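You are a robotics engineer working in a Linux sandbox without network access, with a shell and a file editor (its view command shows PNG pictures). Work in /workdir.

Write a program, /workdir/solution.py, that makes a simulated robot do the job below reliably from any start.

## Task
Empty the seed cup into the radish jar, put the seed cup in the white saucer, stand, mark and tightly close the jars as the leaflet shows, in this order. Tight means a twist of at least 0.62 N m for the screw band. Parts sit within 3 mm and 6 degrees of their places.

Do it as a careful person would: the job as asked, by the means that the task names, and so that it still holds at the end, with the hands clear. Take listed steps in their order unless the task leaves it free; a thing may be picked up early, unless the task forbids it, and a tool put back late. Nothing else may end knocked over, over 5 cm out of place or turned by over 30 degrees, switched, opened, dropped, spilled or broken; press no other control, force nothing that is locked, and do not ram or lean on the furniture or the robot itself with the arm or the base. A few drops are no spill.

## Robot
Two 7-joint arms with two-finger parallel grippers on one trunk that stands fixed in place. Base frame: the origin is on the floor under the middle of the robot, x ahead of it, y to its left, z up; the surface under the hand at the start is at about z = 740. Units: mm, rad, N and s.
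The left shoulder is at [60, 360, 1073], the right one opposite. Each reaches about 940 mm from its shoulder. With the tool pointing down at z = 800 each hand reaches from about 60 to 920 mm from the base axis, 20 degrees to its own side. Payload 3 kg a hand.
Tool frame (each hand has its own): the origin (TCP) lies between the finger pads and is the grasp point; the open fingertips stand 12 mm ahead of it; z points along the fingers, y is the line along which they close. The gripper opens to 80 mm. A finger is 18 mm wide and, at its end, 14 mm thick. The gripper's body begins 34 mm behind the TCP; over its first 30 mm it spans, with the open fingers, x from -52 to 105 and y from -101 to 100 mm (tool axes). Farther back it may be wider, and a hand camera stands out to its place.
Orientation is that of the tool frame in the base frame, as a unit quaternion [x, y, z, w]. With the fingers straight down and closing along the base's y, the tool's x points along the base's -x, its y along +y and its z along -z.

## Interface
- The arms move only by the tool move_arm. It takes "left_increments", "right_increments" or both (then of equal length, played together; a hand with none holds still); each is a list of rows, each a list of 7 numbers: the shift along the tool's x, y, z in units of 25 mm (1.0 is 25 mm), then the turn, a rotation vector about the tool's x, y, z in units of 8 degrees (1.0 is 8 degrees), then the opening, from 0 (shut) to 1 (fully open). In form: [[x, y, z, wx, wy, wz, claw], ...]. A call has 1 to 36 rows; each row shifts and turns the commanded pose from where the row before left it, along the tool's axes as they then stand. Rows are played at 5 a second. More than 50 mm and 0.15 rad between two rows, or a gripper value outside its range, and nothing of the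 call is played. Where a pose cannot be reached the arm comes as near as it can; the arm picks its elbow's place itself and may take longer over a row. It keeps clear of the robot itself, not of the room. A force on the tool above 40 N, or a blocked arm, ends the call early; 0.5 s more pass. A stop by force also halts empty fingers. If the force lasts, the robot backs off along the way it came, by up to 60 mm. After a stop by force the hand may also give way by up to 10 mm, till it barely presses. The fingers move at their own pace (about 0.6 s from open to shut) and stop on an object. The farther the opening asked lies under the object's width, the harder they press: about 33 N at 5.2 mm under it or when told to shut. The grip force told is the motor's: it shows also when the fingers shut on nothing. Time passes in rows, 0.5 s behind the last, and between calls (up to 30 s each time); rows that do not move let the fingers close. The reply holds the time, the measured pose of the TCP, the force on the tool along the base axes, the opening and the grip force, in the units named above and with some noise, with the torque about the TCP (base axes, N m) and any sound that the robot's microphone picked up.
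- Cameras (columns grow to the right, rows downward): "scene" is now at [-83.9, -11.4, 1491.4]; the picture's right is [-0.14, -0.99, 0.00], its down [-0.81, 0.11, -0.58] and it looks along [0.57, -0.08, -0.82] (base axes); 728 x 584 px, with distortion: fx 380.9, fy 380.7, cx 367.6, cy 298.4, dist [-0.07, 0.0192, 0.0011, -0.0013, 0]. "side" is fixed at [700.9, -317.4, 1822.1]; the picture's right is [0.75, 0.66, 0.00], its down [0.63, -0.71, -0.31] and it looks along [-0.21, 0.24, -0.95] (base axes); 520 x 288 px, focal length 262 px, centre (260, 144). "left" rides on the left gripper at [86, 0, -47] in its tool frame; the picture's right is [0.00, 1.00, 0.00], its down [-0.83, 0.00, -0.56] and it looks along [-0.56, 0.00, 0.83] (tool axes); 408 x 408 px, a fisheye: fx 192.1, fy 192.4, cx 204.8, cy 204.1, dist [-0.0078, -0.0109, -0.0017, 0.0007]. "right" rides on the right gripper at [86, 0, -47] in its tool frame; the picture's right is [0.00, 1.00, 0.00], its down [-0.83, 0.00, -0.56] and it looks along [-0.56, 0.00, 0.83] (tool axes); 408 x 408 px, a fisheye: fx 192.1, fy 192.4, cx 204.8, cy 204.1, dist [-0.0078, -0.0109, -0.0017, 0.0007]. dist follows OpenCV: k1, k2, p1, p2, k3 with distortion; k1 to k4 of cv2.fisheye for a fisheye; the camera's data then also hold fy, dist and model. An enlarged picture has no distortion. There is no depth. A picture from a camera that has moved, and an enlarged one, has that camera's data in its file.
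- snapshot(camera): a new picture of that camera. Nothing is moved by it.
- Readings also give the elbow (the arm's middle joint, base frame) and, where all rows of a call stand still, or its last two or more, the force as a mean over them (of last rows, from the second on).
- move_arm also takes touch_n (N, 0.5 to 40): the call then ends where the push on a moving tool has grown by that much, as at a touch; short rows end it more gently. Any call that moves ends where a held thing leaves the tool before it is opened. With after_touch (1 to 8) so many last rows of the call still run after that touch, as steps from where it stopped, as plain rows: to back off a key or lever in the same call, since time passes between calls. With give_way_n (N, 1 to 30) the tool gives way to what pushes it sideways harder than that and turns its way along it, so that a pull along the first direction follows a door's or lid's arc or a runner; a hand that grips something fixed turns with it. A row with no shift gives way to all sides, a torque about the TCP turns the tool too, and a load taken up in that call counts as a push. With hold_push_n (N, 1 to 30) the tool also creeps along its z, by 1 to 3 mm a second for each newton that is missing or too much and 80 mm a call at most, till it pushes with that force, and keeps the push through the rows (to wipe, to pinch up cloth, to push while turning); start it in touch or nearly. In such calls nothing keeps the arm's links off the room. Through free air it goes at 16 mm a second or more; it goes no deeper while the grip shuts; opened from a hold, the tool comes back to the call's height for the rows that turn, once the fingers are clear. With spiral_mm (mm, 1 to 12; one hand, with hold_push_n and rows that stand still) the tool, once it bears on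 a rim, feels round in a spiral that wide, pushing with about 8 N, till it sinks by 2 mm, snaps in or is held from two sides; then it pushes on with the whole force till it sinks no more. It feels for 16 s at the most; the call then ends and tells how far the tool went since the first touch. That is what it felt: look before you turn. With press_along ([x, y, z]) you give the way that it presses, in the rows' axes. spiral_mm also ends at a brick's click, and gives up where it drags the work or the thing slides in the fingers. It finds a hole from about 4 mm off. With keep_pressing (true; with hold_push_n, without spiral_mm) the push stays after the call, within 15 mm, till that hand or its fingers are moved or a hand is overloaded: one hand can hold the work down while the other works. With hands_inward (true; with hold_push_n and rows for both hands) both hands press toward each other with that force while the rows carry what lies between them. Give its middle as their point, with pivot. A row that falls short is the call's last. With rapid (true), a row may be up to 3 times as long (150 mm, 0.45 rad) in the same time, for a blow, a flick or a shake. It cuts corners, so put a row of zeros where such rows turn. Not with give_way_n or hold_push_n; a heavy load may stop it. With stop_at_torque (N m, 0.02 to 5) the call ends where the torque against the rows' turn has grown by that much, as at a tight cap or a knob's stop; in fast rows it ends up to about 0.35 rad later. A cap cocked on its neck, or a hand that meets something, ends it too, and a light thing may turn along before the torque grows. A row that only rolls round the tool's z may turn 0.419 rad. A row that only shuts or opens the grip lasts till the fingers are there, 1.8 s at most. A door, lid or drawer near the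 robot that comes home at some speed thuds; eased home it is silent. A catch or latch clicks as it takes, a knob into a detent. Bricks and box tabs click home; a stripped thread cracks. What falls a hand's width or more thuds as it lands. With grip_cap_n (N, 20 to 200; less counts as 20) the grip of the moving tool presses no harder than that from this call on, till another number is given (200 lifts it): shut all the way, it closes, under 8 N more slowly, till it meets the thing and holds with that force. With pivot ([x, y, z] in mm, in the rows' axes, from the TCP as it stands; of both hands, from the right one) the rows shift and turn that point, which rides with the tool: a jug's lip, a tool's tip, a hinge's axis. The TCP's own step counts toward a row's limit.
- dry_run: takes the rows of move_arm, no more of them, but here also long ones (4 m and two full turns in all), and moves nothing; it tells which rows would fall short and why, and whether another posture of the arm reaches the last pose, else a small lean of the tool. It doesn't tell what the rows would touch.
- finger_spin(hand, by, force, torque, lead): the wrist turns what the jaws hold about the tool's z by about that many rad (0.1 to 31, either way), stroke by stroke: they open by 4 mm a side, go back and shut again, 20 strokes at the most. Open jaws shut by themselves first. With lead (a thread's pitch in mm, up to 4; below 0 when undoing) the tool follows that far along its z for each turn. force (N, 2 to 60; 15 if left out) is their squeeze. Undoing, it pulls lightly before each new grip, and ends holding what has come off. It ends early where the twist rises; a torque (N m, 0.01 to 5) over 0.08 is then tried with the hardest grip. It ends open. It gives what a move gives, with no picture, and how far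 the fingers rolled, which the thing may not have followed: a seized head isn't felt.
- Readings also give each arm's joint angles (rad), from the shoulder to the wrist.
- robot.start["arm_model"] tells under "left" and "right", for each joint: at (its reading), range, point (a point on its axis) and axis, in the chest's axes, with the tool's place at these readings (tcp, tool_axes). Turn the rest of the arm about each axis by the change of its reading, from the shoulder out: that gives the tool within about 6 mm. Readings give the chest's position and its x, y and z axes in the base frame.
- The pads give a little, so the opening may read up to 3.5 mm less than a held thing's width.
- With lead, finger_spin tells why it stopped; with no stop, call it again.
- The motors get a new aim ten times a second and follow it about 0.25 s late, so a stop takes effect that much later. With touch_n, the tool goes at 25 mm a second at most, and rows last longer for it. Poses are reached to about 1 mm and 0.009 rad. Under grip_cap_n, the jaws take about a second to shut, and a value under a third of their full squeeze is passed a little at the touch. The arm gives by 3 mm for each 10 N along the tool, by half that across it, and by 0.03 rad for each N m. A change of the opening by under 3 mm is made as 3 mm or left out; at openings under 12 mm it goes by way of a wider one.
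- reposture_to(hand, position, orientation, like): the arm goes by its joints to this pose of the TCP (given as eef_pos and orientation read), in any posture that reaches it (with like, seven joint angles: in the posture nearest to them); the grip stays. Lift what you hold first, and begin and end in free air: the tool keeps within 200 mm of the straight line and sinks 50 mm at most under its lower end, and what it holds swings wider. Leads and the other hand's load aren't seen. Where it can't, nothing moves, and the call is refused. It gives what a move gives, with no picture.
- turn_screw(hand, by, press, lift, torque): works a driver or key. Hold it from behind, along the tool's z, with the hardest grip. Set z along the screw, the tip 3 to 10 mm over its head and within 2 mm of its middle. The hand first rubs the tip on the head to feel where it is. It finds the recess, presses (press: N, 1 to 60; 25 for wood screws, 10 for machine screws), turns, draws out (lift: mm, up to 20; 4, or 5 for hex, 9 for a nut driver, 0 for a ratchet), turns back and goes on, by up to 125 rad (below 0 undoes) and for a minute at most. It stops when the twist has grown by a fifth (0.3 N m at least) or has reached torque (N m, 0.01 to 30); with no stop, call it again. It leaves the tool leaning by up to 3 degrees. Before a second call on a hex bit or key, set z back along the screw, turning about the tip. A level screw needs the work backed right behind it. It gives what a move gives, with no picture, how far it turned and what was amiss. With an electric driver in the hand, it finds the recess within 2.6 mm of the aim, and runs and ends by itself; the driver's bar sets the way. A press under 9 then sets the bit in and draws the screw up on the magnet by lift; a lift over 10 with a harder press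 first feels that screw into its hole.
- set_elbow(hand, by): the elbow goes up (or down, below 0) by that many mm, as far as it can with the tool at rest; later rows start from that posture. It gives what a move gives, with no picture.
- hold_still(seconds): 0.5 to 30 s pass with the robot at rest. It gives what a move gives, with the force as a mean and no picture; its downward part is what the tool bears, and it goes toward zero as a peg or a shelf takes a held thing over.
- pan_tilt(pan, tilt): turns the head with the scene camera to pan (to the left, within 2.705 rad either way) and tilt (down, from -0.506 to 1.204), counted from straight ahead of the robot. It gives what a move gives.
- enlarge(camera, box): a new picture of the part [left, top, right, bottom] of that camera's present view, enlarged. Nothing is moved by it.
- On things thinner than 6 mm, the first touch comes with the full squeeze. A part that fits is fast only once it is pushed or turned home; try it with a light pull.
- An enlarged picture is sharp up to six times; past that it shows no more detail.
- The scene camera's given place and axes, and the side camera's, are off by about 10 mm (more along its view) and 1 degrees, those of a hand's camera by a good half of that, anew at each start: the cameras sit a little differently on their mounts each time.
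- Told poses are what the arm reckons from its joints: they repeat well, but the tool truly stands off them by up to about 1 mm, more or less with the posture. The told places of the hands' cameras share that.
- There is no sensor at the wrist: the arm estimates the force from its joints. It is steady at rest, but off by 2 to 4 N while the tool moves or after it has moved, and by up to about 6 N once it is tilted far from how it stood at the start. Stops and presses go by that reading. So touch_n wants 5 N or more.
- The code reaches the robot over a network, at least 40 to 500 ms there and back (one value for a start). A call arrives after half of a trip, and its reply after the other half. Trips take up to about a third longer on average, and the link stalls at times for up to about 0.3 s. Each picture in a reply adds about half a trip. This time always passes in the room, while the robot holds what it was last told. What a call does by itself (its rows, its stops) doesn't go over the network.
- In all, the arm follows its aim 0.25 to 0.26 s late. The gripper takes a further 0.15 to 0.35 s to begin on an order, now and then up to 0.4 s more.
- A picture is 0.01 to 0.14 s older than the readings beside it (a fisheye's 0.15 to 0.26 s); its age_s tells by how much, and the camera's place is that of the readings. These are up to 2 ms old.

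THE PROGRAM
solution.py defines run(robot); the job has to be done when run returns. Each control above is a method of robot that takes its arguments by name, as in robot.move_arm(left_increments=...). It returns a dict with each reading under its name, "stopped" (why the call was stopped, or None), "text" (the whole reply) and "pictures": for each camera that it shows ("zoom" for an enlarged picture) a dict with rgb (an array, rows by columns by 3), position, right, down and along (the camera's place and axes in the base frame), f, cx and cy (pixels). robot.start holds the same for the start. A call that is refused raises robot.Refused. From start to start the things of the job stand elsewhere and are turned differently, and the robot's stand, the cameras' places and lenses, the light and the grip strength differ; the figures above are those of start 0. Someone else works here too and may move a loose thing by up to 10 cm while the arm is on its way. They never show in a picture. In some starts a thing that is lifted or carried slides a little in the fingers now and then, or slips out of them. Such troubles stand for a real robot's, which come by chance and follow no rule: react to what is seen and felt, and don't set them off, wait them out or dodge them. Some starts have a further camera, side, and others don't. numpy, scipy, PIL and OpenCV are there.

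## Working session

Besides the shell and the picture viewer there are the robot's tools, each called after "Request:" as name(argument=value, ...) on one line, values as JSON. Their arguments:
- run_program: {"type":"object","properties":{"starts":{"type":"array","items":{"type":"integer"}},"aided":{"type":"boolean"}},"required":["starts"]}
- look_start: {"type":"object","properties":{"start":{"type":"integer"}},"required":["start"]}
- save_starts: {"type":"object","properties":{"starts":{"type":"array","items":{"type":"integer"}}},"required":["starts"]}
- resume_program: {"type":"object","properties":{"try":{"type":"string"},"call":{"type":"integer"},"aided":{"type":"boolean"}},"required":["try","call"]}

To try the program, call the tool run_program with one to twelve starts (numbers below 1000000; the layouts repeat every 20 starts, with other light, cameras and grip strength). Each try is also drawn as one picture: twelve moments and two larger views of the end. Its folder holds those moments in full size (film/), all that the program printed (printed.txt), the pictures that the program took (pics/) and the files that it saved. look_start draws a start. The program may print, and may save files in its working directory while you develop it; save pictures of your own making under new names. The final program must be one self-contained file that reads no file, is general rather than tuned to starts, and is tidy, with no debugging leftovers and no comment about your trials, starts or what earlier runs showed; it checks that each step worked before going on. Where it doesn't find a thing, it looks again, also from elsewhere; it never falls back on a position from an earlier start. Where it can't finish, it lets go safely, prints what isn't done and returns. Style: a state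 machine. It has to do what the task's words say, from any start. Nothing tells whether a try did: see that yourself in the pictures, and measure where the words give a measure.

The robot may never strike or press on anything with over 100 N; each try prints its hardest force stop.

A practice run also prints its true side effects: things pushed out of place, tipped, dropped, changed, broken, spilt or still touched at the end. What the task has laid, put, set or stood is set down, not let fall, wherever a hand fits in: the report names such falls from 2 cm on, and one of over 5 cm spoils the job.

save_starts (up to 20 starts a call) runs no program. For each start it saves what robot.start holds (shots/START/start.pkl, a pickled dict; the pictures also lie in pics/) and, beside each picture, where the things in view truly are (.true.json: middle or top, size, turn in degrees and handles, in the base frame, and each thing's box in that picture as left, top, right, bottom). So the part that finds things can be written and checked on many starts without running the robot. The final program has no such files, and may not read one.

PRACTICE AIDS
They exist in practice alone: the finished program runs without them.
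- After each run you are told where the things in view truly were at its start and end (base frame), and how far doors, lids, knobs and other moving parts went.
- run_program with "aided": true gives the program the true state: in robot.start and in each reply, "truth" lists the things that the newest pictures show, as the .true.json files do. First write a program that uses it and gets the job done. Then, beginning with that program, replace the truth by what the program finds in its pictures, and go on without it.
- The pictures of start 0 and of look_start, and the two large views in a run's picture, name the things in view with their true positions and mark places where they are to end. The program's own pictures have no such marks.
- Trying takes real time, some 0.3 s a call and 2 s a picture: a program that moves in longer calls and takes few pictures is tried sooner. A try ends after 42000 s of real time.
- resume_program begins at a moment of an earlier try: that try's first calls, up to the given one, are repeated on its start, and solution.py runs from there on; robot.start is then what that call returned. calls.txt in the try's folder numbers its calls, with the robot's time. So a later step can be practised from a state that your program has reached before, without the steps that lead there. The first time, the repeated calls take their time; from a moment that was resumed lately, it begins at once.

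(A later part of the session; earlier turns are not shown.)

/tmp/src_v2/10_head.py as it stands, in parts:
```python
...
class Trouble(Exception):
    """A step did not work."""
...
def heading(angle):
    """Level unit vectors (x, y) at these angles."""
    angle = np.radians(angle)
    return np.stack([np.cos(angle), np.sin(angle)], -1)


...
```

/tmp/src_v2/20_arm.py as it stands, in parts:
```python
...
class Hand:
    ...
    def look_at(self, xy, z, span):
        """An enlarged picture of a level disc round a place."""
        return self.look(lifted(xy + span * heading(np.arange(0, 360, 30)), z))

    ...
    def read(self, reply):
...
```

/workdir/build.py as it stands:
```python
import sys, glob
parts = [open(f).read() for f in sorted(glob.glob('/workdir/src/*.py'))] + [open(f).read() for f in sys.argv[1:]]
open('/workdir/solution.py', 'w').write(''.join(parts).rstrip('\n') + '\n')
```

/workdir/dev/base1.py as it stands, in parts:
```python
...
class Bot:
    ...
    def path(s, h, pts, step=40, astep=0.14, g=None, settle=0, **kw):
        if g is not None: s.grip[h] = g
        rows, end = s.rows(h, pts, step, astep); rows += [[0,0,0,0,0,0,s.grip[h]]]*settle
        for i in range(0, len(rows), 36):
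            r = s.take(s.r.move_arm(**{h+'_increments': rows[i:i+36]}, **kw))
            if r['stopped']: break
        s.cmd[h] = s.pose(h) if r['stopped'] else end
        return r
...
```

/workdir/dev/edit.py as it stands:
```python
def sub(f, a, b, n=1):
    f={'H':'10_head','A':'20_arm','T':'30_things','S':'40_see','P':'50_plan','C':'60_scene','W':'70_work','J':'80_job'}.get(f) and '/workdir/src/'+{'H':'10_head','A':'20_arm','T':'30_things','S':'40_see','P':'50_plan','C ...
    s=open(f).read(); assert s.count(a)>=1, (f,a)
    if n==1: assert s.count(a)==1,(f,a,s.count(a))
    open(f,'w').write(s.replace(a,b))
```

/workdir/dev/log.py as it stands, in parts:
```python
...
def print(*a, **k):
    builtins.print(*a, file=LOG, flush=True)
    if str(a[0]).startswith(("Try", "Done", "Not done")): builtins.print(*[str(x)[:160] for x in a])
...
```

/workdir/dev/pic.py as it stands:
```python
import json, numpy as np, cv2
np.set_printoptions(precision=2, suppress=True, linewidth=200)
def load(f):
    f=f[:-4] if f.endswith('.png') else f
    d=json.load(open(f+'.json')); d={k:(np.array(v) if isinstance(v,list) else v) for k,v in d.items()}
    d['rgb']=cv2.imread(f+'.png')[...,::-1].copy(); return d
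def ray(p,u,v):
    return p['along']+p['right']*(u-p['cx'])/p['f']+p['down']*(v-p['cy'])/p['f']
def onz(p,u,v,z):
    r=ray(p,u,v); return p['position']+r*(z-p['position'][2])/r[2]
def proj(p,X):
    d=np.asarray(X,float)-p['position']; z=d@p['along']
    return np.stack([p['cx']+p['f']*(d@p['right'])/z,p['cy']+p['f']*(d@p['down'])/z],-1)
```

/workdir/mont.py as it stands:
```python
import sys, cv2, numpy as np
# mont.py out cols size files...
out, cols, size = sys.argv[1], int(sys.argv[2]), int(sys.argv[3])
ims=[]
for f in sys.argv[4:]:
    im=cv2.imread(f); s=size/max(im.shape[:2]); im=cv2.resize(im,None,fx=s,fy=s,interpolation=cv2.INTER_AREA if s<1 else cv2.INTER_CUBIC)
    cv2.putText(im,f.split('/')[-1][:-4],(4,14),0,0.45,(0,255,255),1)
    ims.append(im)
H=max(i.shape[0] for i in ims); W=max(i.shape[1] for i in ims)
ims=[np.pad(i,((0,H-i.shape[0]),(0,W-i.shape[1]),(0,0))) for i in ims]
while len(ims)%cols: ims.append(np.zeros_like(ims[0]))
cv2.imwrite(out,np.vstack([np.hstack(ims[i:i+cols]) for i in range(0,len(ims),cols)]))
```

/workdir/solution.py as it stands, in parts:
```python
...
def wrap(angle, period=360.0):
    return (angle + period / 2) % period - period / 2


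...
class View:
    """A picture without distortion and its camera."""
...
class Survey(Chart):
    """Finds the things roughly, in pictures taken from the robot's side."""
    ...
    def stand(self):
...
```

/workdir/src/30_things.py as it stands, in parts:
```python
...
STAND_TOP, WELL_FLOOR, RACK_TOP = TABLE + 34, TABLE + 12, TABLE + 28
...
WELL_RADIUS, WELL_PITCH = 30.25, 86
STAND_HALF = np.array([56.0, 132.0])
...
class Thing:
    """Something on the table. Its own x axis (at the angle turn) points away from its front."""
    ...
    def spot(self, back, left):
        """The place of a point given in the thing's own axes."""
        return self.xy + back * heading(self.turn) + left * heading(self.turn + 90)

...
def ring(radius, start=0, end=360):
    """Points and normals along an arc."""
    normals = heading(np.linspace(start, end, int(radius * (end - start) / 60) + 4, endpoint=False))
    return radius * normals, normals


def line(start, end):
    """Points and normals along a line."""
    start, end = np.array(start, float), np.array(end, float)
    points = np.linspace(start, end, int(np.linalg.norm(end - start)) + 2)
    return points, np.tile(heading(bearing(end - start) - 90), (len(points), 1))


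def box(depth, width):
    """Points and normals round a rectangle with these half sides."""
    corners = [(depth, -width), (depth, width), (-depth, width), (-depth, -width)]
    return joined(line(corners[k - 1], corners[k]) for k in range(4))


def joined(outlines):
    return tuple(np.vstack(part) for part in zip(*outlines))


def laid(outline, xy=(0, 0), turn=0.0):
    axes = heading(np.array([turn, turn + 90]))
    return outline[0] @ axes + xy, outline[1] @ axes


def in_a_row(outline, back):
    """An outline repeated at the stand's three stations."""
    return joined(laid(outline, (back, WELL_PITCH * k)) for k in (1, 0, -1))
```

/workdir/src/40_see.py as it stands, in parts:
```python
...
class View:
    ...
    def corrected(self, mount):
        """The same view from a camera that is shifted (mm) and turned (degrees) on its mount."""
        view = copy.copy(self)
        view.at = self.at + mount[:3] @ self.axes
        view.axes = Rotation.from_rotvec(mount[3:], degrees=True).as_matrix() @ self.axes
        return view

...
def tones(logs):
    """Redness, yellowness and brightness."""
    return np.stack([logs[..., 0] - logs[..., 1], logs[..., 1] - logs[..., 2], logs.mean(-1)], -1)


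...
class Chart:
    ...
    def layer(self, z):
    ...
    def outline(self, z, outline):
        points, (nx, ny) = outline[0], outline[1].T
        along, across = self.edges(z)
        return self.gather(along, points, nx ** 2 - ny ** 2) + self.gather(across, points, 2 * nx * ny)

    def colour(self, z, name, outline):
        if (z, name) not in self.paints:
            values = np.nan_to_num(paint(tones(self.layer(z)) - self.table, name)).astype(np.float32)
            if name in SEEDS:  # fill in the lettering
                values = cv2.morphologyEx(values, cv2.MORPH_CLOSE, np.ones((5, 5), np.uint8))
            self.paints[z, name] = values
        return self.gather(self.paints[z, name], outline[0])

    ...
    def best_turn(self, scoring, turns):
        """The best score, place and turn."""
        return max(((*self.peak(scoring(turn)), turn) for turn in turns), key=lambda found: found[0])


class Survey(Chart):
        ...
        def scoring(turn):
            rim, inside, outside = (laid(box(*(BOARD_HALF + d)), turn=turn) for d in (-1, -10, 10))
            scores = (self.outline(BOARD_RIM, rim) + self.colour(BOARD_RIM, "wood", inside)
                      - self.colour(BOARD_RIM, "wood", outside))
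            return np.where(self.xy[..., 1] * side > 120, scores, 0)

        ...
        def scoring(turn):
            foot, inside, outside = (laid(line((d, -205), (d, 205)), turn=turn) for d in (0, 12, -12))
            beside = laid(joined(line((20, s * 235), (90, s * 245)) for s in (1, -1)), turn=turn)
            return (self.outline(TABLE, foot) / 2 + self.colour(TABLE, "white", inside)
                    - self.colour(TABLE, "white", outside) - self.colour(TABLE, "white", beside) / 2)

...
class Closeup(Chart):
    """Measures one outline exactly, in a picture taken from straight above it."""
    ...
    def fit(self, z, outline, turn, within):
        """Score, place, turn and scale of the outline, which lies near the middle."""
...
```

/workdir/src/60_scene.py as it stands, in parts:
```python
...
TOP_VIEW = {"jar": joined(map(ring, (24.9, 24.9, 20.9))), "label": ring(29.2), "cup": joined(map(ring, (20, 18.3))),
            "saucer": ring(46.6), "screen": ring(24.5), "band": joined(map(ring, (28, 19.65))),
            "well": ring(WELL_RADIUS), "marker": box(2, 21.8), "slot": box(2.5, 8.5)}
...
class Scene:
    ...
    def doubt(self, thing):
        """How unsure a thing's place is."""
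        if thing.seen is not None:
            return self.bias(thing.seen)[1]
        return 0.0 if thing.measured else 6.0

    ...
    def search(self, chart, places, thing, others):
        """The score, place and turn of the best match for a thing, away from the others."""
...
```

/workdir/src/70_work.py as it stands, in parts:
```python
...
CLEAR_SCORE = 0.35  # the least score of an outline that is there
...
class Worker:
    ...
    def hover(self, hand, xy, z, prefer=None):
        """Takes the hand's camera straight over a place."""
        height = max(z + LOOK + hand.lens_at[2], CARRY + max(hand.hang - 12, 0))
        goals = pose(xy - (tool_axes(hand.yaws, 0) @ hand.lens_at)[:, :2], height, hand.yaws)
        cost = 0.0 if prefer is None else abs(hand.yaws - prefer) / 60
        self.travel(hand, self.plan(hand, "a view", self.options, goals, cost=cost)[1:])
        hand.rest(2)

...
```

```bash
cd /workdir && python3 build.py && cat > dev/t8.py <<'E'
import sys, json, glob, pickle; sys.path.insert(0,'/workdir'); sys.path.insert(0,'/workdir/dev')
from solution import *
import pic
def true(s):
    t=json.load(open(f'shots/{s%20}/pics/000_scene.true.json')); t=t if isinstance(t,list) else t.get('things',t)
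    return [x for x in t if 'stand' in x['name']][0]
def cases():
    for s in range(20):
        st = pickle.load(open(f'shots/{s}/start.pkl','rb')); p = dict(st['pictures']['scene'])
        K = np.array([[p['f'],0,p['cx']],[0,p['fy'],p['cy']],[0,0,1]]); p['rgb'] = cv2.undistort(p['rgb'], K, np.array(p['dist'], float))
        yield f'shot{s}', s, [View(p)]
    for r in sorted(glob.glob('runs/01[3459]_*')+glob.glob('runs/020_*')):
        z = sorted(glob.glob(r+'/pics/*_zoom.png'))[:2]
        yield r[5:], int(r.split('start')[1]), [View(pic.load(f)) for f in z]
if __name__=='__main__':
  for name, s, vs in cases():
    t = true(s); sc, xy, turn = Survey(vs).stand()
    print(name, round(sc,2), xy-t['centre'][:2], round(wrap(turn-t['yaw']-90)), flush=True)
E
time python3 dev/t8.py
```

```text
shot0 1.23 [-29.  18.] 1
shot1 1.36 [ 1. -3.] 0
shot2 1.23 [-5.  0.] 1
shot3 1.67 [-14.  -1.] 1
shot4 1.37 [ -8. -12.] -178
shot5 1.68 [-6. -5.] 0
shot6 1.44 [-5. 26.] 1
shot7 1.47 [-23.  18.] -180
shot8 1.34 [-12.  21.] 1
shot9 1.53 [ -6. -18.] 179
shot10 1.16 [-31.   7.] 0
shot11 1.47 [19. -3.] -1
shot12 1.54 [-22.  -5.] 1
shot13 1.31 [-26. -22.] 179
shot14 1.42 [ 1. 18.] 0
shot15 1.55 [-4. 16.] 1
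shot16 1.64 [-27.  -8.] 179
shot17 1.42 [ 24. -21.] 0
shot18 1.28 [4. 1.] 1
shot19 1.64 [ 0. -7.] 0
013_start20 1.51 [-3.  8.] 1
013_start21 1.62 [-15.  11.] 1
013_start22 1.63 [-13.   8.] 0
013_start23 1.68 [-2. 15.] 1
014_start2 1.41 [-7. -2.] 1
015_start40 1.37 [13. -4.] -1
015_start41 1.6 [ -3. -11.] 0
015_start43 1.63 [4. 1.] 0
015_start44 1.36 [-12.  -2.] 1
019_start45 1.02 [ -78. -239.] 80
019_start46 1.67 [-13.   6.] 0
019_start47 1.42 [-11.   0.] -1
019_start48 1.23 [-20.   9.] 1
020_start49 1.45 [-8.  6.] -179
020_start50 1.57 [-13.   9.] -1
020_start51 1.59 [-1. -3.] 0
020_start52 1.48 [ 6. 19.] 1
020_start53 1.52 [0. 0.] 1
020_start54 1.61 [23.  2.] 0
real	3m7.018s
user	3m6.071s
sys	0m0.492s
```

```bash
cd /workdir && ls runs/019_start45/pics | head -16 | tr '\n' ' '; head -12 runs/019_start45/log.txt | cut -c1-150; python3 mont.py pics/m.png 2 600 $(ls runs/019_start45/pics/*_zoom.png | head -2) $(ls runs/020_start49/pics/*_zoom.png | head -2)
```

```text
000_left.json 000_left.png 000_right.json 000_right.png 000_scene.json 000_scene.png 000_side.json 000_side.png 007_scene.json 007_scene.png 008_zoom.json 008_zoom.png 009_zoom.json 009_zoom.png 013_zoom.json 013_zoom.png [0 0s] find the things
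[8 10s] set up the left camera
[20 43s]   mount [-0.84, 5.66, -12.29, 0.54, 0.05, -0.08]
[20 43s] empty the seed cup into the radish jar
[23 47s]   sight jar h 195 aside 1 score 0.84 [632.5 295.2] moved [-9.4 -1. ] dz -3.7 err [ 0.5 -0.8] tilt 0
[26 51s]   sight jar h 195 aside 1 score 0.90 [632.2 294.9] moved [-0.4 -0.3] dz -2.4 err [ 0.2 -1.1] tilt 0
[29 55s]   sight cup h 195 aside 0 score 0.90 [574.5 100. ] moved [-3.7  4.4] dz 0.6 err [ 0.5 -1. ] tilt 0
[39 84s]   sight cup h 128 aside 10 score 0.87 [574.7  99.8] moved [ 0.2 -0.2] dz -1.0 err [ 0.7 -1.2] tilt 0
[44 92s]    took cup yaw -60 own [-1.5 -0. ] dz -7.0 tilt 0 gap 38.5 grip 16.9
[47 98s]   sight jar h 142 aside 24 score 0.51 [632.8 295.5] moved [0.7 0.6] dz -5.2 err [ 0.8 -0.5] tilt 0
[54 125s]   seed left 0.21428571428571427
[61 151s]   seed left 0.2642857142857143
```

View /workdir/pics/m.png

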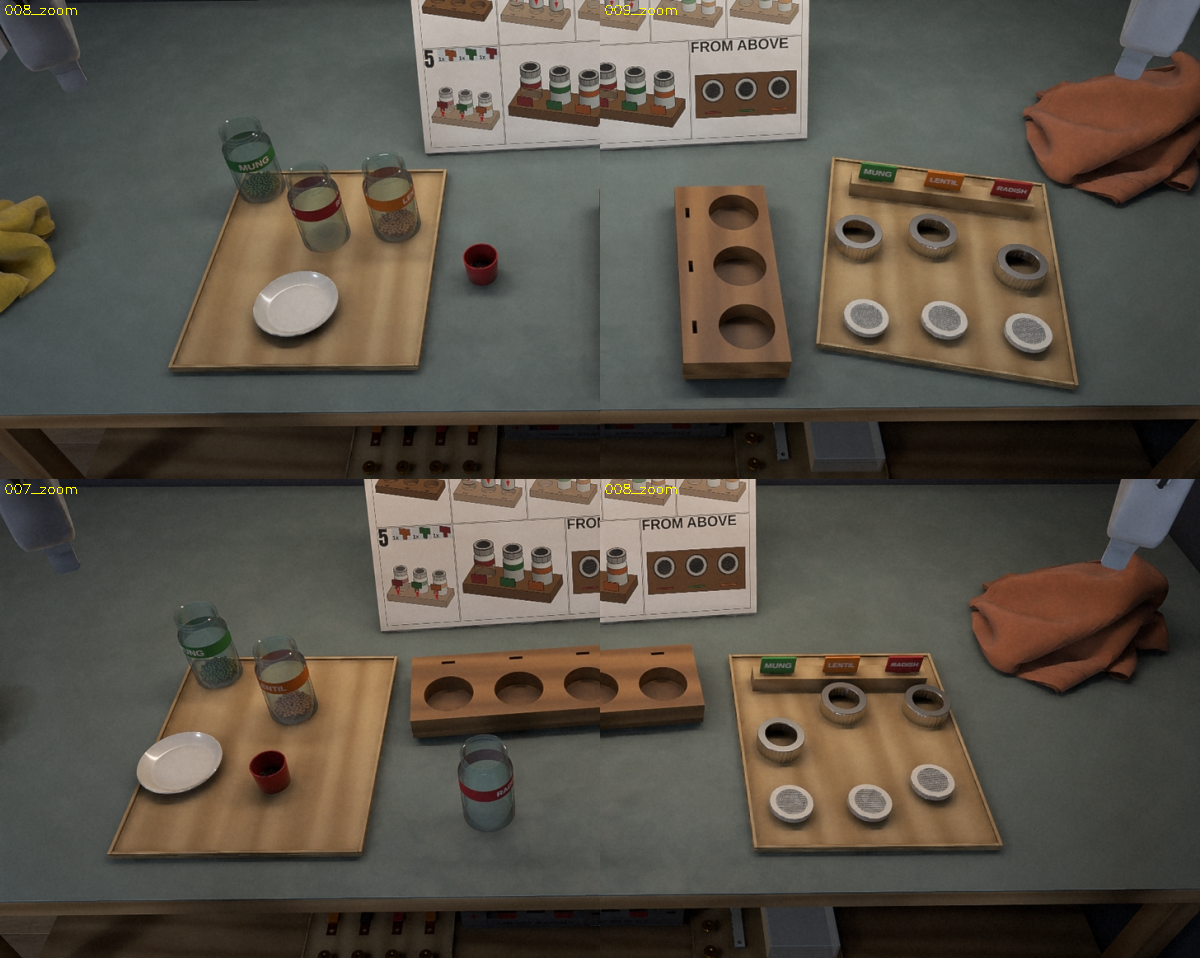

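```bash
cd /workdir && cat > /tmp/t9.py <<'E'
import sys; sys.path.insert(0,'/workdir'); sys.path.insert(0,'/workdir/dev')
from t8 import *
for name, s, vs in cases():
    if name.startswith('shot') and s not in (4,7,9,13,16,0): continue
    t = true(s); sv = Survey(vs); out=[]
    near = sv.near(np.array(t['centre'][:2]), 60)
    for z in (STAND_TOP-30, STAND_TOP-15, STAND_TOP, STAND_TOP+15, STAND_TOP+30):
        turn=t['yaw']+90
        sc, xy, tt = sv.best_turn(lambda turn: near*sv.outline(z, laid(in_a_row(ring(WELL_RADIUS), 14), turn=turn)), turn+np.array([-2,0,2]))
        out.append(round(sc,2))
    z=STAND_TOP
    sc, xy, tt = sv.best_turn(lambda turn: near*sv.outline(z, laid(in_a_row(ring(WELL_RADIUS), 14), turn=turn)), turn+np.array([-2,0,2]))
    def at(m, p): return round(float(m[tuple(np.round((p-sv.xy[0,0])/2).astype(int))]),2)
    res=[]
    for flip in (0,180):
        p = xy + (28*heading(tt) if flip else 0); T=tt+flip
        res.append((at(sv.outline(z, laid(box(*STAND_HALF),turn=T)),p), at(sv.colour(z,'dark',laid(in_a_row(line((0,-6),(0,6)),-42),turn=T)),p), at(sv.outline(z,laid(in_a_row(joined([line((-2.5,-7),(-2.5,7)),line((2.5,-7),(2.5,7))]),-42),turn=T)),p), at(sv.colour(z,'wood',laid(box(*(STAND_HALF-6)),turn=T)),p)))
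    tone=tones(sv.layer(z))-sv.table; p=xy+laid(box(*(STAND_HALF-6)),turn=tt)[0]; i=np.round((p-sv.xy[0,0])/2).astype(int)
    print(name, out, res, np.nanmedian(tone[i[:,0],i[:,1]],0), flush=True)
E
python3 /tmp/t9.py
```

```text
shot0 [0.89, 0.89, 0.82, 0.69, 0.54] [(0.62, 0.18, 0.3, 0.92), (0.2, -0.0, 0.02, 0.56)] [0.31 0.25 0.04]
shot4 [0.72, 0.81, 0.86, 0.87, 0.84] [(0.77, 0.12, 0.47, 1.0), (0.3, 0.52, 0.84, 0.6)] [0.32 0.24 0.08]
shot7 [0.73, 0.82, 0.86, 0.86, 0.81] [(0.74, 0.08, 0.31, 0.99), (0.32, 0.78, 0.78, 0.61)] [0.32 0.23 0.04]
shot9 [0.68, 0.76, 0.85, 0.88, 0.9] [(0.67, -0.0, 0.26, 1.0), (0.37, 0.99, 0.52, 0.98)] [0.34 0.29 0.08]
shot13 [0.88, 0.89, 0.89, 0.85, 0.76] [(0.72, 0.06, 0.45, 1.0), (0.26, 0.56, 0.93, 0.6)] [0.31 0.24 0.11]
shot16 [0.88, 0.91, 0.9, 0.83, 0.69] [(0.75, 0.0, 0.15, 0.99), (0.48, 1.0, 0.55, 0.96)] [0.29 0.23 0.11]
013_start20 [0.78, 0.83, 0.77, 0.64, 0.51] [(0.75, 0.65, 0.61, 1.0), (0.21, -0.0, 0.01, 0.58)] [0.39 0.33 0.1 ]
013_start21 [0.63, 0.73, 0.76, 0.67, 0.55] [(0.79, 0.84, 0.69, 1.0), (0.27, 0.08, 0.66, 0.58)] [0.37 0.26 0.08]
013_start22 [0.72, 0.82, 0.8, 0.65, 0.49] [(0.81, 0.85, 0.77, 1.0), (0.2, 0.0, 0.02, 0.58)] [0.35 0.26 0.05]
013_start23 [0.52, 0.66, 0.76, 0.78, 0.65] [(0.78, 1.0, 0.78, 1.0), (0.27, 0.0, 0.54, 0.58)] [0.35 0.25 0.01]
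014_start2 [0.79, 0.8, 0.7, 0.55, 0.42] [(0.69, 0.46, 0.62, 0.97), (0.17, -0.0, -0.02, 0.57)] [0.34 0.22 0.07]
015_start40 [0.5, 0.64, 0.76, 0.8, 0.71] [(0.68, 0.25, 0.57, 0.99), (0.13, -0.0, -0.0, 0.58)] [0.37 0.31 0.1 ]
015_start41 [0.67, 0.78, 0.8, 0.72, 0.57] [(0.82, 0.7, 0.73, 1.0), (0.26, 0.03, 0.61, 0.58)] [0.38 0.28 0.08]
015_start43 [0.5, 0.66, 0.76, 0.79, 0.69] [(0.79, 0.89, 0.75, 1.0), (0.25, 0.0, 0.48, 0.58)] [0.34 0.25 0.09]
015_start44 [0.71, 0.78, 0.75, 0.61, 0.5] [(0.79, 0.4, 0.72, 1.0), (0.35, 0.54, 0.85, 0.6)] [0.37 0.27 0.05]
019_start45 [0.34, 0.4, 0.53, 0.7, 0.82] [(0.44, 0.46, 0.58, 1.0), (0.04, 0.0, 0.33, 0.58)] [0.36 0.25 0.06]
019_start46 [0.74, 0.82, 0.81, 0.67, 0.52] [(0.81, 0.91, 0.76, 1.0), (0.19, -0.0, -0.02, 0.58)] [0.38 0.3  0.07]
019_start47 [0.79, 0.8, 0.68, 0.53, 0.41] [(0.73, 0.74, 0.67, 1.0), (0.39, 0.8, 0.83, 0.6)] [0.35 0.25 0.07]
019_start48 [0.76, 0.77, 0.69, 0.59, 0.48] [(0.58, 0.2, 0.63, 0.93), (0.2, 0.0, 0.22, 0.51)] [0.38 0.3  0.1 ]
020_start49 [0.47, 0.6, 0.74, 0.79, 0.72] [(0.68, 0.35, 0.66, 1.0), (0.4, 0.98, 0.32, 1.0)] [0.38 0.31 0.08]
020_start50 [0.72, 0.79, 0.77, 0.65, 0.5] [(0.8, 0.69, 0.76, 1.0), (0.18, 0.0, -0.01, 0.58)] [0.36 0.3  0.1 ]
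020_start51 [0.52, 0.66, 0.79, 0.82, 0.7] [(0.78, 0.79, 0.76, 1.0), (0.2, -0.0, 0.01, 0.58)] [0.39 0.3  0.03]
020_start52 [0.51, 0.64, 0.76, 0.79, 0.68] [(0.71, 0.57, 0.72, 1.0), (0.12, -0.0, -0.02, 0.58)] [0.38 0.28 0.06]
020_start53 [0.56, 0.69, 0.8, 0.78, 0.64] [(0.81, 0.55, 0.74, 1.0), (0.36, 0.83, 0.81, 0.61)] [0.39 0.3  0.05]
020_start54 [0.52, 0.67, 0.8, 0.81, 0.71] [(0.76, 0.79, 0.65, 1.0), (0.17, 0.0, 0.17, 0.58)] [0.36 0.26 0.09]
```

```bash
cd /workdir && cp -r src /tmp/src_v3 && cd dev && python3 - <<'E'
from edit import sub
sub('S','''        def scoring(turn):
            wells, sides, slots = (laid(part, turn=turn) for part in (
                in_a_row(ring(WELL_RADIUS), 14), box(*STAND_HALF), in_a_row(line((0, -6), (0, 6)), -42)))
            return (self.outline(STAND_TOP, wells) + self.outline(STAND_TOP, sides) / 2
                    + self.colour(STAND_TOP, "dark", slots) / 2)

        turn = self.best_turn(scoring, np.arange(-180.0, 180, 4))[2]
        return self.best_turn(scoring, turn + np.add.outer([0, 180], np.arange(-3.0, 3.1, 1)).ravel())
''','''        def scoring(turn):
            sizes = [self.outline(STAND_TOP, laid(STAND_VIEW, turn=turn, scale=scale)) for scale in (0.97, 1.0, 1.03)]
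            return 2 * np.max(sizes, axis=0) + self.colour(STAND_TOP, "wood", laid(box(*(STAND_HALF - 6)), turn=turn)) / 2

        turn = self.best_turn(scoring, np.arange(-180.0, 180, 4))[2]
        return self.best_turn(scoring, turn + np.add.outer([0, 180], np.arange(-3.0, 3.1, 1)).ravel())
''')
sub('T','''def laid(outline, xy=(0, 0), turn=0.0):
    axes = heading(np.array([turn, turn + 90]))
    return outline[0] @ axes + xy, outline[1] @ axes
''','''def laid(outline, xy=(0, 0), turn=0.0, scale=1.0):
    axes = heading(np.array([turn, turn + 90]))
    return scale * outline[0] @ axes + xy, outline[1] @ axes
''')
sub('T','''    return joined(laid(outline, (back, WELL_PITCH * k)) for k in (1, 0, -1))
''','''    return joined(laid(outline, (back, WELL_PITCH * k)) for k in (1, 0, -1))


SLOT_VIEW = box(2.5, 8.5)
STAND_VIEW = joined([in_a_row(ring(WELL_RADIUS), 14), in_a_row(SLOT_VIEW, -42), box(*STAND_HALF)])
''')
sub('C','"slot": box(2.5, 8.5)}','"slot": SLOT_VIEW}')
sub('C','"stand": 1.0}','"stand": 1.4}')
sub('S','laid((scale * outline[0], outline[1]), turn=turn or 0.0))','laid(outline, turn=turn or 0.0, scale=scale))')
sub('S','laid((guess[2] * outline[0], outline[1]), guess[:2], 0.0 if turn is None else guess[3])','laid(outline, guess[:2], 0.0 if turn is None else guess[3], guess[2])')
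sub('J','''        stand = self.scene.stand
        self.hover(hand, stand.xy, STAND_TOP + 100)
        chart = Closeup(hand.look_at(stand.xy, STAND_TOP, 150), stand.xy, 170, 0.8)
        shape = joined([in_a_row(ring(WELL_RADIUS), 14), in_a_row(TOP_VIEW["slot"], -42)])
        score, xy, turn, _ = chart.fit(STAND_TOP, shape, stand.turn, 15 + 2 * self.scene.doubt(stand))
        if score < 0.7 * CLEAR_SCORE:
            raise Trouble("the stand is not seen where it was")
        stand.turn = turn
''','''        """Measures the stand's place, and makes sure on which side of the wells its slots are."""
        stand = self.scene.stand
        self.hover(hand, stand.xy, STAND_TOP + 100)
        view, within = hand.look_at(stand.xy, STAND_TOP, 160), 15 + 2 * self.scene.doubt(stand)
        fits = [Closeup(view, middle, 180, 0.8).fit(STAND_TOP, STAND_VIEW, turn, within)
                for middle, turn in ((stand.xy, stand.turn), (stand.spot(28, 0), stand.turn + 180))]
        score, xy, turn, _ = max(fits, key=lambda fit: fit[0])
        if score < CLEAR_SCORE:
            raise Trouble("the stand is not seen where it was")
        stand.turn = wrap(turn)
''')
E
cd .. && python3 build.py && cat > /tmp/t10.py <<'E'
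import sys; sys.path.insert(0,'/workdir'); sys.path.insert(0,'/workdir/dev')
from t8 import *
import re, os, ast
for r in sorted(glob.glob('runs/019_*')+glob.glob('runs/020_*')):
    log=open(r+'/log.txt').read(); m=re.search(r'\[(\d+) \d+s\] bring the stand',log)
    if not m: continue
    mounts=[np.array(ast.literal_eval(x)) for x in re.findall(r'mount (\[.*\])',log)]
    t=true(int(r.split('start')[1])); xy=np.array(t['centre'][:2]); turn=t['yaw']+90
    f=[f for f in sorted(glob.glob(r+'/pics/*_zoom.png')) if int(os.path.basename(f)[:3])>int(m.group(1))][0]
    v=View(pic.load(f)).corrected(mounts[1 if xy[1]<-30 else 0]); st=Thing('stand',xy+[3,-4],turn+2)
    fits=[Closeup(v,m,180,0.8).fit(STAND_TOP,STAND_VIEW,tt,22) for m,tt in ((st.xy,st.turn),(st.spot(28,0),st.turn+180))]
    print(r[5:], [round(x[0],2) for x in fits], fits[0][1]-xy, round(fits[0][2]-turn,2), round(fits[0][3],3), flush=True)
E
(OMP_NUM_THREADS=1 python3 /tmp/t10.py > /tmp/a.txt 2>&1 &) ; time timeout 560 python3 dev/t8.py | tr '\n' ';'; cat /tmp/a.txt
```

```text
shot0 1.92 [-29.  18.] 0;shot1 2.01 [ 1. -3.] 0;shot2 1.93 [-5.  0.] 1;shot3 2.05 [-14.  -1.] 1;shot4 2.02 [ 2. 12.] 1;shot5 2.07 [-6. -5.] 0;shot6 2.05 [-5. 26.] 1;shot7 1.97 [-3.  2.] -1;shot8 1.9 [-14.  19.] 1;shot9 2.0 [ 24. -16.] 0;shot10 1.96 [-33.   7.] 0;shot11 2.03 [21. -1.] -1;shot12 2.04 [-22.  -7.] 1;shot13 2.02 [-16.  -2.] -1;shot14 2.05 [ 1. 18.] 0;shot15 2.03 [-4. 16.] 1;shot16 1.99 [ -1. -10.] 0;shot17 2.05 [ 24. -21.] 0;shot18 1.99 [6. 1.] 0;shot19 2.07 [ 0. -7.] 0;013_start20 1.98 [-3.  8.] 1;013_start21 2.03 [-15.  11.] 1;013_start22 2.05 [-13.   8.] 0;013_start23 2.05 [-2. 15.] 1;014_start2 2.05 [-9.  0.] 1;015_start40 2.06 [13. -4.] -1;015_start41 2.05 [-3. -9.] 0;015_start43 1.99 [ 4. -1.] 0;015_start44 1.99 [-12.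  -2.] 0;019_start45 1.95 [30. -7.] 0;019_start46 2.07 [-13.   6.] 1;019_start47 2.06 [-11.   0.] 0;019_start48 1.95 [-20.   9.] 1;020_start49 2.07 [20. 10.] 1;020_start50 2.01 [-13.   9.] -2;020_start51 2.01 [-1. -1.] 0;020_start52 2.04 [ 6. 19.] 1;020_start53 2.05 [0. 0.] 0;020_start54 1.99 [23.  2.] 0;019_start46 [np.float64(0.0), np.float64(0.0)] [-18.6  -8. ] 2.0 0.94
019_start47 [np.float64(0.02), np.float64(0.04)] [30.14 97.97] 12.62 0.543
019_start48 [np.float64(0.0), np.float64(0.0)] [-18.6  -8. ] 2.0 0.94
020_start49 [np.float64(0.0), np.float64(0.0)] [-18.6  -8. ] 2.0 0.94
020_start50 [np.float64(0.0), np.float64(0.0)] [-18.6  -8. ] 2.0 0.94
020_start51 [np.float64(0.0), np.float64(0.0)] [-18.6  -8. ] 2.0 0.94
020_start52 [np.float64(0.0), np.float64(0.0)] [-18.6  -8. ] 2.0 0.94
020_start53 [np.float64(0.0), np.float64(0.0)] [-18.6  -8. ] 2.0 0.94
020_start54 [np.float64(0.0), np.float64(0.0)] [-18.6  -8. ] 2.0 0.94
real	3m36.335s
user	3m35.531s
sys	0m0.640s
```

```bash
cd /workdir && sed -i 's/>int(m.group(1))\]/>int(m.group(1))+2]/' /tmp/t10.py && python3 /tmp/t10.py; python3 - <<'E'
import pickle,json
L=pickle.load(open('/workdir/dev/lay.pkl','rb'))
for s in range(20):
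    t=json.load(open(f'/workdir/shots/{s}/pics/000_scene.true.json')); t=t if isinstance(t,list) else t.get('things',t)
    t=[x for x in t if 'stand' in x['name']][0]
    L[s]['stand']=(t['centre'][:2],(t['yaw']+90+180)%360-180)
pickle.dump(L,open('/workdir/dev/lay.pkl','wb'))
E
(OMP_NUM_THREADS=1 python3 dev/fake.py "[4,7,9]" > /tmp/a.txt 2>&1 & OMP_NUM_THREADS=1 python3 dev/fake.py "[13,16]" > /tmp/b.txt 2>&1; wait; cat /tmp/a.txt /tmp/b.txt | cut -c1-360)
```

```text
019_start46 [np.float64(0.0), np.float64(0.0)] [-18.6  -8. ] 2.0 0.94
019_start47 [np.float64(0.02), np.float64(0.04)] [30.14 97.97] 12.62 0.543
019_start48 [np.float64(0.0), np.float64(0.0)] [-18.6  -8. ] 2.0 0.94
020_start49 [np.float64(0.0), np.float64(0.0)] [-18.6  -8. ] 2.0 0.94
020_start50 [np.float64(0.0), np.float64(0.0)] [-18.6  -8. ] 2.0 0.94
020_start51 [np.float64(0.0), np.float64(0.0)] [-18.6  -8. ] 2.0 0.94
020_start52 [np.float64(0.0), np.float64(0.0)] [-18.6  -8. ] 2.0 0.94
020_start53 [np.float64(0.0), np.float64(0.0)] [-18.6  -8. ] 2.0 0.94
020_start54 [np.float64(0.0), np.float64(0.0)] [-18.6  -8. ] 2.0 0.94
4 886s 510 calls cpu 9 stand ([620.0, 46.0], -117.0) -> [625.  45.] 0 ['radish jar:-60', 'cup:-75/-50', 'stand:-117'] Done.
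7 858s 497 calls cpu 7 stand ([601.0, -6.0], 141.0) -> [595.   0.] 90 ['cup:-165/-50', 'stand:-39'] Done.
9 842s 495 calls cpu 7 stand ([676.0, 48.0], -175.0) -> [670.  45.] 45 ['cup:-120/-50', 'stand:5'] Done.
13 856s 497 calls cpu 10 stand ([776.0, 0.0], -117.0) -> [685.   0.] 0 ['cup:-180/-50', 'stand:-117'] Done.
16 842s 493 calls cpu 8 stand ([705.0, 46.0], 176.0) -> [670.  45.] 45 ['cup:-60/-50', 'stand:-4'] Done.
```

```bash
cd /workdir && ls runs/020_start49/pics/ | grep png | sed -n 18,34p | tr '\n' ' '; sed -n 80,92p runs/020_start49/calls.txt | tr '\n' ';'; python3 mont.py pics/m.png 4 300 $(ls runs/020_start49/pics/0[89]*_zoom.png | head -4)
```

```text
052_zoom.png 056_zoom.png 057_zoom.png 067_zoom.png 071_zoom.png 078_zoom.png 079_zoom.png 086_zoom.png 087_zoom.png 091_zoom.png 095_zoom.png 098_zoom.png 102_zoom.png 105_zoom.png 109_zoom.png 115_zoom.png 121_zoom.png 80 154.8 s enlarge;81 156.7 s move_arm;82 157.8 s move_arm;83 158.0 s enlarge;84 161.3 s move_arm;85 162.4 s move_arm;86 162.6 s enlarge;87 164.8 s move_arm;88 165.9 s move_arm;89 166.1 s enlarge;90 168.2 s move_arm;91 170.5 s move_arm;92 171.4 s move_arm;
```

View /workdir/pics/m.png

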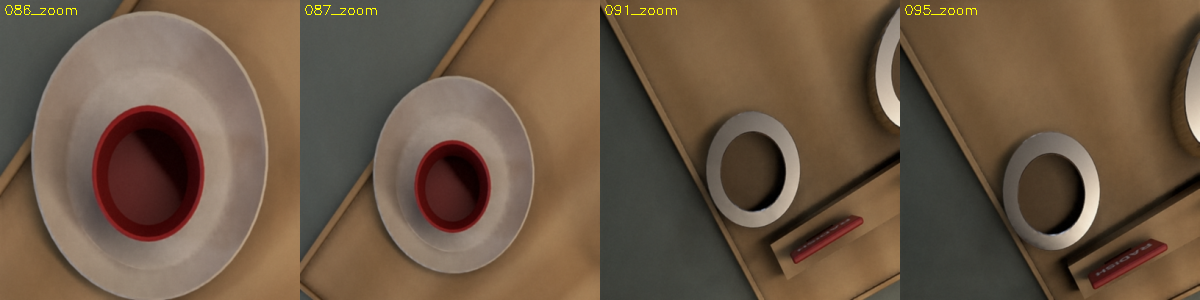

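```bash
cd /workdir && cat >> dev/pic.py <<'E'
def zooms(run):
    """call number -> zoom picture file"""
    import glob, os
    calls=[int(l.split()[0]) for l in open(run+'/calls.txt') if l.strip().endswith('enlarge')]
    files=sorted(glob.glob(run+'/pics/*_zoom.png'),key=lambda f:int(os.path.basename(f).split('_')[0]))
    return dict(zip(calls,files))
E
python3 - <<'E'
s=open('/tmp/t10.py').read()
import re
s=re.sub(r"f=\[f for f in sorted.*\n","f=[f for c,f in pic.zooms(r).items() if c>int(m.group(1))][0]\n",s)
open('/tmp/t10.py','w').write(s)
E
python3 /tmp/t10.py
```

```text
019_start46 [np.float64(0.68), np.float64(0.39)] [0.59 0.56] -0.29 1.0
019_start47 [np.float64(0.71), np.float64(0.42)] [-1.52  0.02] -0.81 1.003
019_start48 [np.float64(0.75), np.float64(0.41)] [0.31 1.86] 0.46 1.003
020_start49 [np.float64(0.72), np.float64(0.41)] [-1.42 -0.76] -0.31 1.001
020_start50 [np.float64(0.74), np.float64(0.41)] [-1.2   1.14] -0.18 1.001
020_start51 [np.float64(0.69), np.float64(0.42)] [0.47 1.47] 0.23 0.999
020_start52 [np.float64(0.7), np.float64(0.4)] [-0.66 -0.07] 0.63 1.001
020_start53 [np.float64(0.66), np.float64(0.39)] [-0.52  1.26] -0.28 1.001
020_start54 [np.float64(0.74), np.float64(0.41)] [-2.62  0.47] 0.02 1.001
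```

```bash
cd /workdir && python3 - <<'E'
import glob,re
for r in sorted(glob.glob('runs/019_*')+glob.glob('runs/020_*')):
    out=[];cur=None
    for l in open(r+'/log.txt'):
        if ' over ' in l and 'own' in l:
            cur=[re.sub(r'\s+',' ',l.split('over')[1].split('dz')[0]),[]]; out.append(cur)
        m=re.search(r'landed \[(.*)\]',l)
        if m and cur: cur[1].append(tuple(float(x) for x in m.group(1).split()))
    for k,v in out:
        if 'band' in k or len(v)>1: print(r[-2:],k,' '.join(f'({a:.1f},{b:.1f}){c:.0f}' for a,b,c in v))
E
```

```text
46  cup yaw 45 own [-0.4 -0.3]  (0.1,0.4)-0 (-0.2,0.1)0
46  band yaw 215 own [0.6 1. ]  (0.2,0.0)4 (1.5,0.3)11 (-1.1,-0.5)-1
46  band yaw 210 own [-0.6 -0.2]  (0.2,-0.0)-0
46  band yaw 204 own [-0.2 0.8]  (0.4,0.5)4 (2.2,1.0)4 (-0.2,0.6)11 (1.5,1.8)11 (1.4,0.7)10 (0.6,0.2)10 (-1.1,0.6)7 (-0.4,-0.7)4 (0.5,1.3)10 (1.6,0.1)10 (-1.2,0.4)10 (-0.8,-0.6)11 (1.1,-0.1)10 (-2.2,0.2)10 (-0.2,1.1)10 (0.9,-0.5)10 (2.9,1.9)10 (-1.5,-0.1)11 (-1.4,-0.9)11 (0.1,2.2)10 (-0.8,1.5)4 (1.2,-1.0)11 (4.1,0.9)10 (3.2,0.0)10 (-2.2,-0.7)11 (2.1,2.9)10 (0.4,-1.6)10 (-1.8,1.6)11 (-0.5,-1.9)10 (3.0,-0.6)10
46  band yaw 180 own [-0.3 0.3]  (0.4,-0.7)-1
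46  band yaw 204 own [-1.4 0.4]  (0.3,0.4)5 (1.5,1.1)11 (-0.4,-0.4)-0
46  mung marker yaw 0 own [0.4 0.4]  (-0.1,-0.1)19 (1.5,-0.6)22 (-1.6,-0.2)0
46  band yaw 105 own [-0.6 -0. ]  (-0.4,-0.6)1
46  band yaw 105 own [ 0.4 -0.3]  (-0.2,-0.3)18 (0.1,-1.8)0
46  band yaw 105 own [ 0.1 -0.7]  (-0.3,0.6)0
47  cup yaw -150 own [-0.3 0.3]  (-0.4,-0.1)0 (0.4,0.6)5 (0.3,-0.3)5 (-0.1,0.2)1
47  band yaw 220 own [0.1 0.1]  (0.4,0.5)12 (1.1,1.4)5 (2.4,2.4)12 (2.1,1.4)5 (1.3,3.2)12 (0.6,1.7)12 (1.6,0.9)0
47  band yaw 215 own [-0.6 -0. ]  (-0.2,0.3)11 (1.4,1.2)11 (-1.1,-0.3)4 (-1.4,-1.1)-1
47  band yaw 211 own [0.6 0.1]  (0.7,1.2)-1
47  band yaw 135 own [-2.4 -0.1]  (-0.7,0.3)19 (0.1,-0.5)20 (-1.3,1.1)18 (-2.2,2.0)1
47  band yaw 135 own [0.5 0.2]  (-0.0,-0.2)1
47  band yaw 135 own [-1.2 -0.2]  (-0.2,0.3)0
48  lentil jar yaw -90 own [ 1.2 -0.8]  (-0.1,0.1)2 (0.1,0.3)1
48  mung jar yaw -105 own [1.2 0. ]  (-0.0,0.1)14 (0.9,-1.8)14 (1.2,1.9)14 (-0.8,-1.5)14 (-0.4,2.0)14 (-2.1,-0.3)14 (2.1,0.7)23 (-0.1,-3.5)15 (0.6,3.1)14 (-1.9,-2.4)15 (2.6,3.6)15 (-2.6,1.3)20 (-1.5,4.0)15 (-1.7,-4.4)16 (2.0,5.0)16 (2.7,-2.1)15 (0.2,4.9)16 (-3.8,-1.7)15 (2.1,-3.4)16 (4.1,1.4)15 (-0.0,-5.2)16 (-4.2,-3.6)18 (3.8,-0.5)17 (1.2,6.6)18 (-5.0,0.3)23
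49  band yaw 220 own [0.4 0.5]  (0.8,0.8)12 (1.8,1.1)12 (2.8,3.0)12 (2.3,2.3)12 (1.4,2.4)12 (0.1,1.6)12 (2.7,4.3)12 (2.4,4.1)12 (1.0,3.4)12 (0.9,3.2)12 (4.4,3.7)12 (0.6,1.3)12 (2.3,1.5)12 (3.6,3.9)12 (2.5,3.5)12 (2.1,2.1)12 (3.8,2.5)12 (0.1,2.5)12 (3.0,4.6)12 (1.9,4.5)12
49  band yaw 105 own [-0.8 0.7]  (0.2,0.0)-0
49  band yaw 220 own [0.2 0.4]  (0.4,0.4)5 (1.1,1.4)12 (-0.4,-0.6)0
49  band yaw 214 own [ 0.1 -0.3]  (0.1,-0.5)-1
49  band yaw 208 own [-0.3 0.5]  (0.5,0.3)4 (1.6,1.2)2
50  cup yaw -150 own [-0.5 0.1]  (-0.3,0.0)0 (0.1,0.3)1
50  mung jar yaw 60 own [-1.5 0. ]  (-0.2,-0.3)21 (1.1,1.3)2
50  band yaw 215 own [-0. 0.1]  (0.0,-0.3)5 (1.2,1.0)5 (0.6,1.2)12 (1.6,-0.5)0
50  band yaw 210 own [-0.1 0.5]  (0.3,0.2)10 (2.0,0.8)11 (0.6,1.6)8 (0.0,1.5)2
50  band yaw 203 own [1.7 0.1]  (0.1,-0.4)11 (1.1,0.1)-0
51  cup yaw -120 own [ 1.2 -0.2]  (-0.2,-0.5)1 (0.2,-0.4)0
51  screen yaw -60 own [0.4 0.8]  (-0.2,0.5)4 (0.6,-0.4)4 (0.9,-1.6)4 (-0.3,-0.6)3 (-0.4,-1.6)4 (-1.3,0.4)4 (-0.6,-1.9)3 (-1.4,-0.7)3 (0.2,-2.2)4 (0.7,-2.1)4 (1.0,-3.0)7 (0.4,0.6)3
51  band yaw 217 own [-0.4 0.3]  (-0.4,0.4)6 (0.7,1.1)11 (0.1,0.2)1
51  band yaw 211 own [-0.2 -0.5]  (-0.4,-0.5)0
51  band yaw 205 own [ 0.2 -0.2]  (0.4,0.3)-1
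52  cup yaw -105 own [-0.1 0.1]  (-0.4,-1.0)-0 (0.6,0.3)0
52  band yaw 222 own [ 0.9 -0. ]  (1.1,0.4)5 (1.9,1.5)10 (0.8,-0.1)13 (2.2,0.5)12 (0.6,-0.2)12 (0.7,1.8)12 (0.3,1.7)12 (0.4,-0.0)12 (-0.1,-0.8)12 (2.3,-0.4)12 (1.7,-1.6)12 (3.5,1.9)5 (2.9,2.1)5 (2.0,2.0)5 (2.1,0.7)8 (1.1,1.7)5 (3.7,3.5)12 (2.6,3.6)11 (1.6,0.7)11 (0.4,1.2)12
52  band yaw 90 own [ 0.1 -0.3]  (0.4,-0.3)-0
52  band yaw 222 own [ 0.4 -0.4]  (0.1,0.3)11 (0.9,1.2)6 (2.3,1.9)13 (1.4,2.4)13 (2.0,0.4)1
52  band yaw 217 own [1.1 0. ]  (0.5,0.4)4 (1.6,2.0)3 (-0.1,1.9)7 (1.8,0.9)12 (2.5,1.4)12 (-0.2,0.2)-1
52  band yaw 211 own [1. 0.1]  (-0.0,-0.1)0
53  cup yaw -120 own [-0.1 0. ]  (-0.3,-0.7)2 (0.2,-0.3)0
53  band yaw 215 own [-1. 0.2]  (0.8,-0.6)10 (1.9,0.0)9 (0.9,0.6)9 (2.7,0.3)9 (1.4,1.2)9 (2.6,1.4)10 (3.7,1.4)11 (3.3,1.8)10 (2.5,1.8)9 (4.6,3.1)10 (2.9,2.9)11 (1.2,-0.2)14 (2.2,2.7)11 (0.9,0.5)4 (0.3,0.3)2
54  radish jar yaw -120 own [-1.1 0.2]  (0.1,-0.2)18 (0.3,-2.3)2
54  band yaw 224 own [-1.4 -0.5]  (-0.0,-0.0)-0
54  band yaw 218 own [ 0.8 -0.3]  (0.0,0.8)12 (1.6,1.9)12 (1.5,0.9)11 (1.2,1.8)12 (0.5,1.8)12 (2.4,3.0)12 (1.2,3.0)12 (2.9,1.9)5 (4.2,3.0)12 (3.8,1.7)12 (2.9,0.6)-0
54  band yaw 214 own [-2.1 0.1]  (-0.3,0.3)12 (1.3,0.7)11 (0.5,0.3)11 (0.5,1.6)11 (1.5,1.9)11 (-0.3,1.7)11 (-1.1,1.0)11 (-0.9,0.1)11 (-1.7,0.5)3 (-2.3,0.7)0
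54  mung marker yaw 82 own [ 2.1 -0.9]  (0.4,0.0)22 (0.5,1.5)22 (1.1,0.9)22 (1.7,2.6)22 (1.3,2.9)22 (2.0,1.2)22 (1.7,-1.5)19 (1.5,0.0)22 (1.2,-2.5)-0
```

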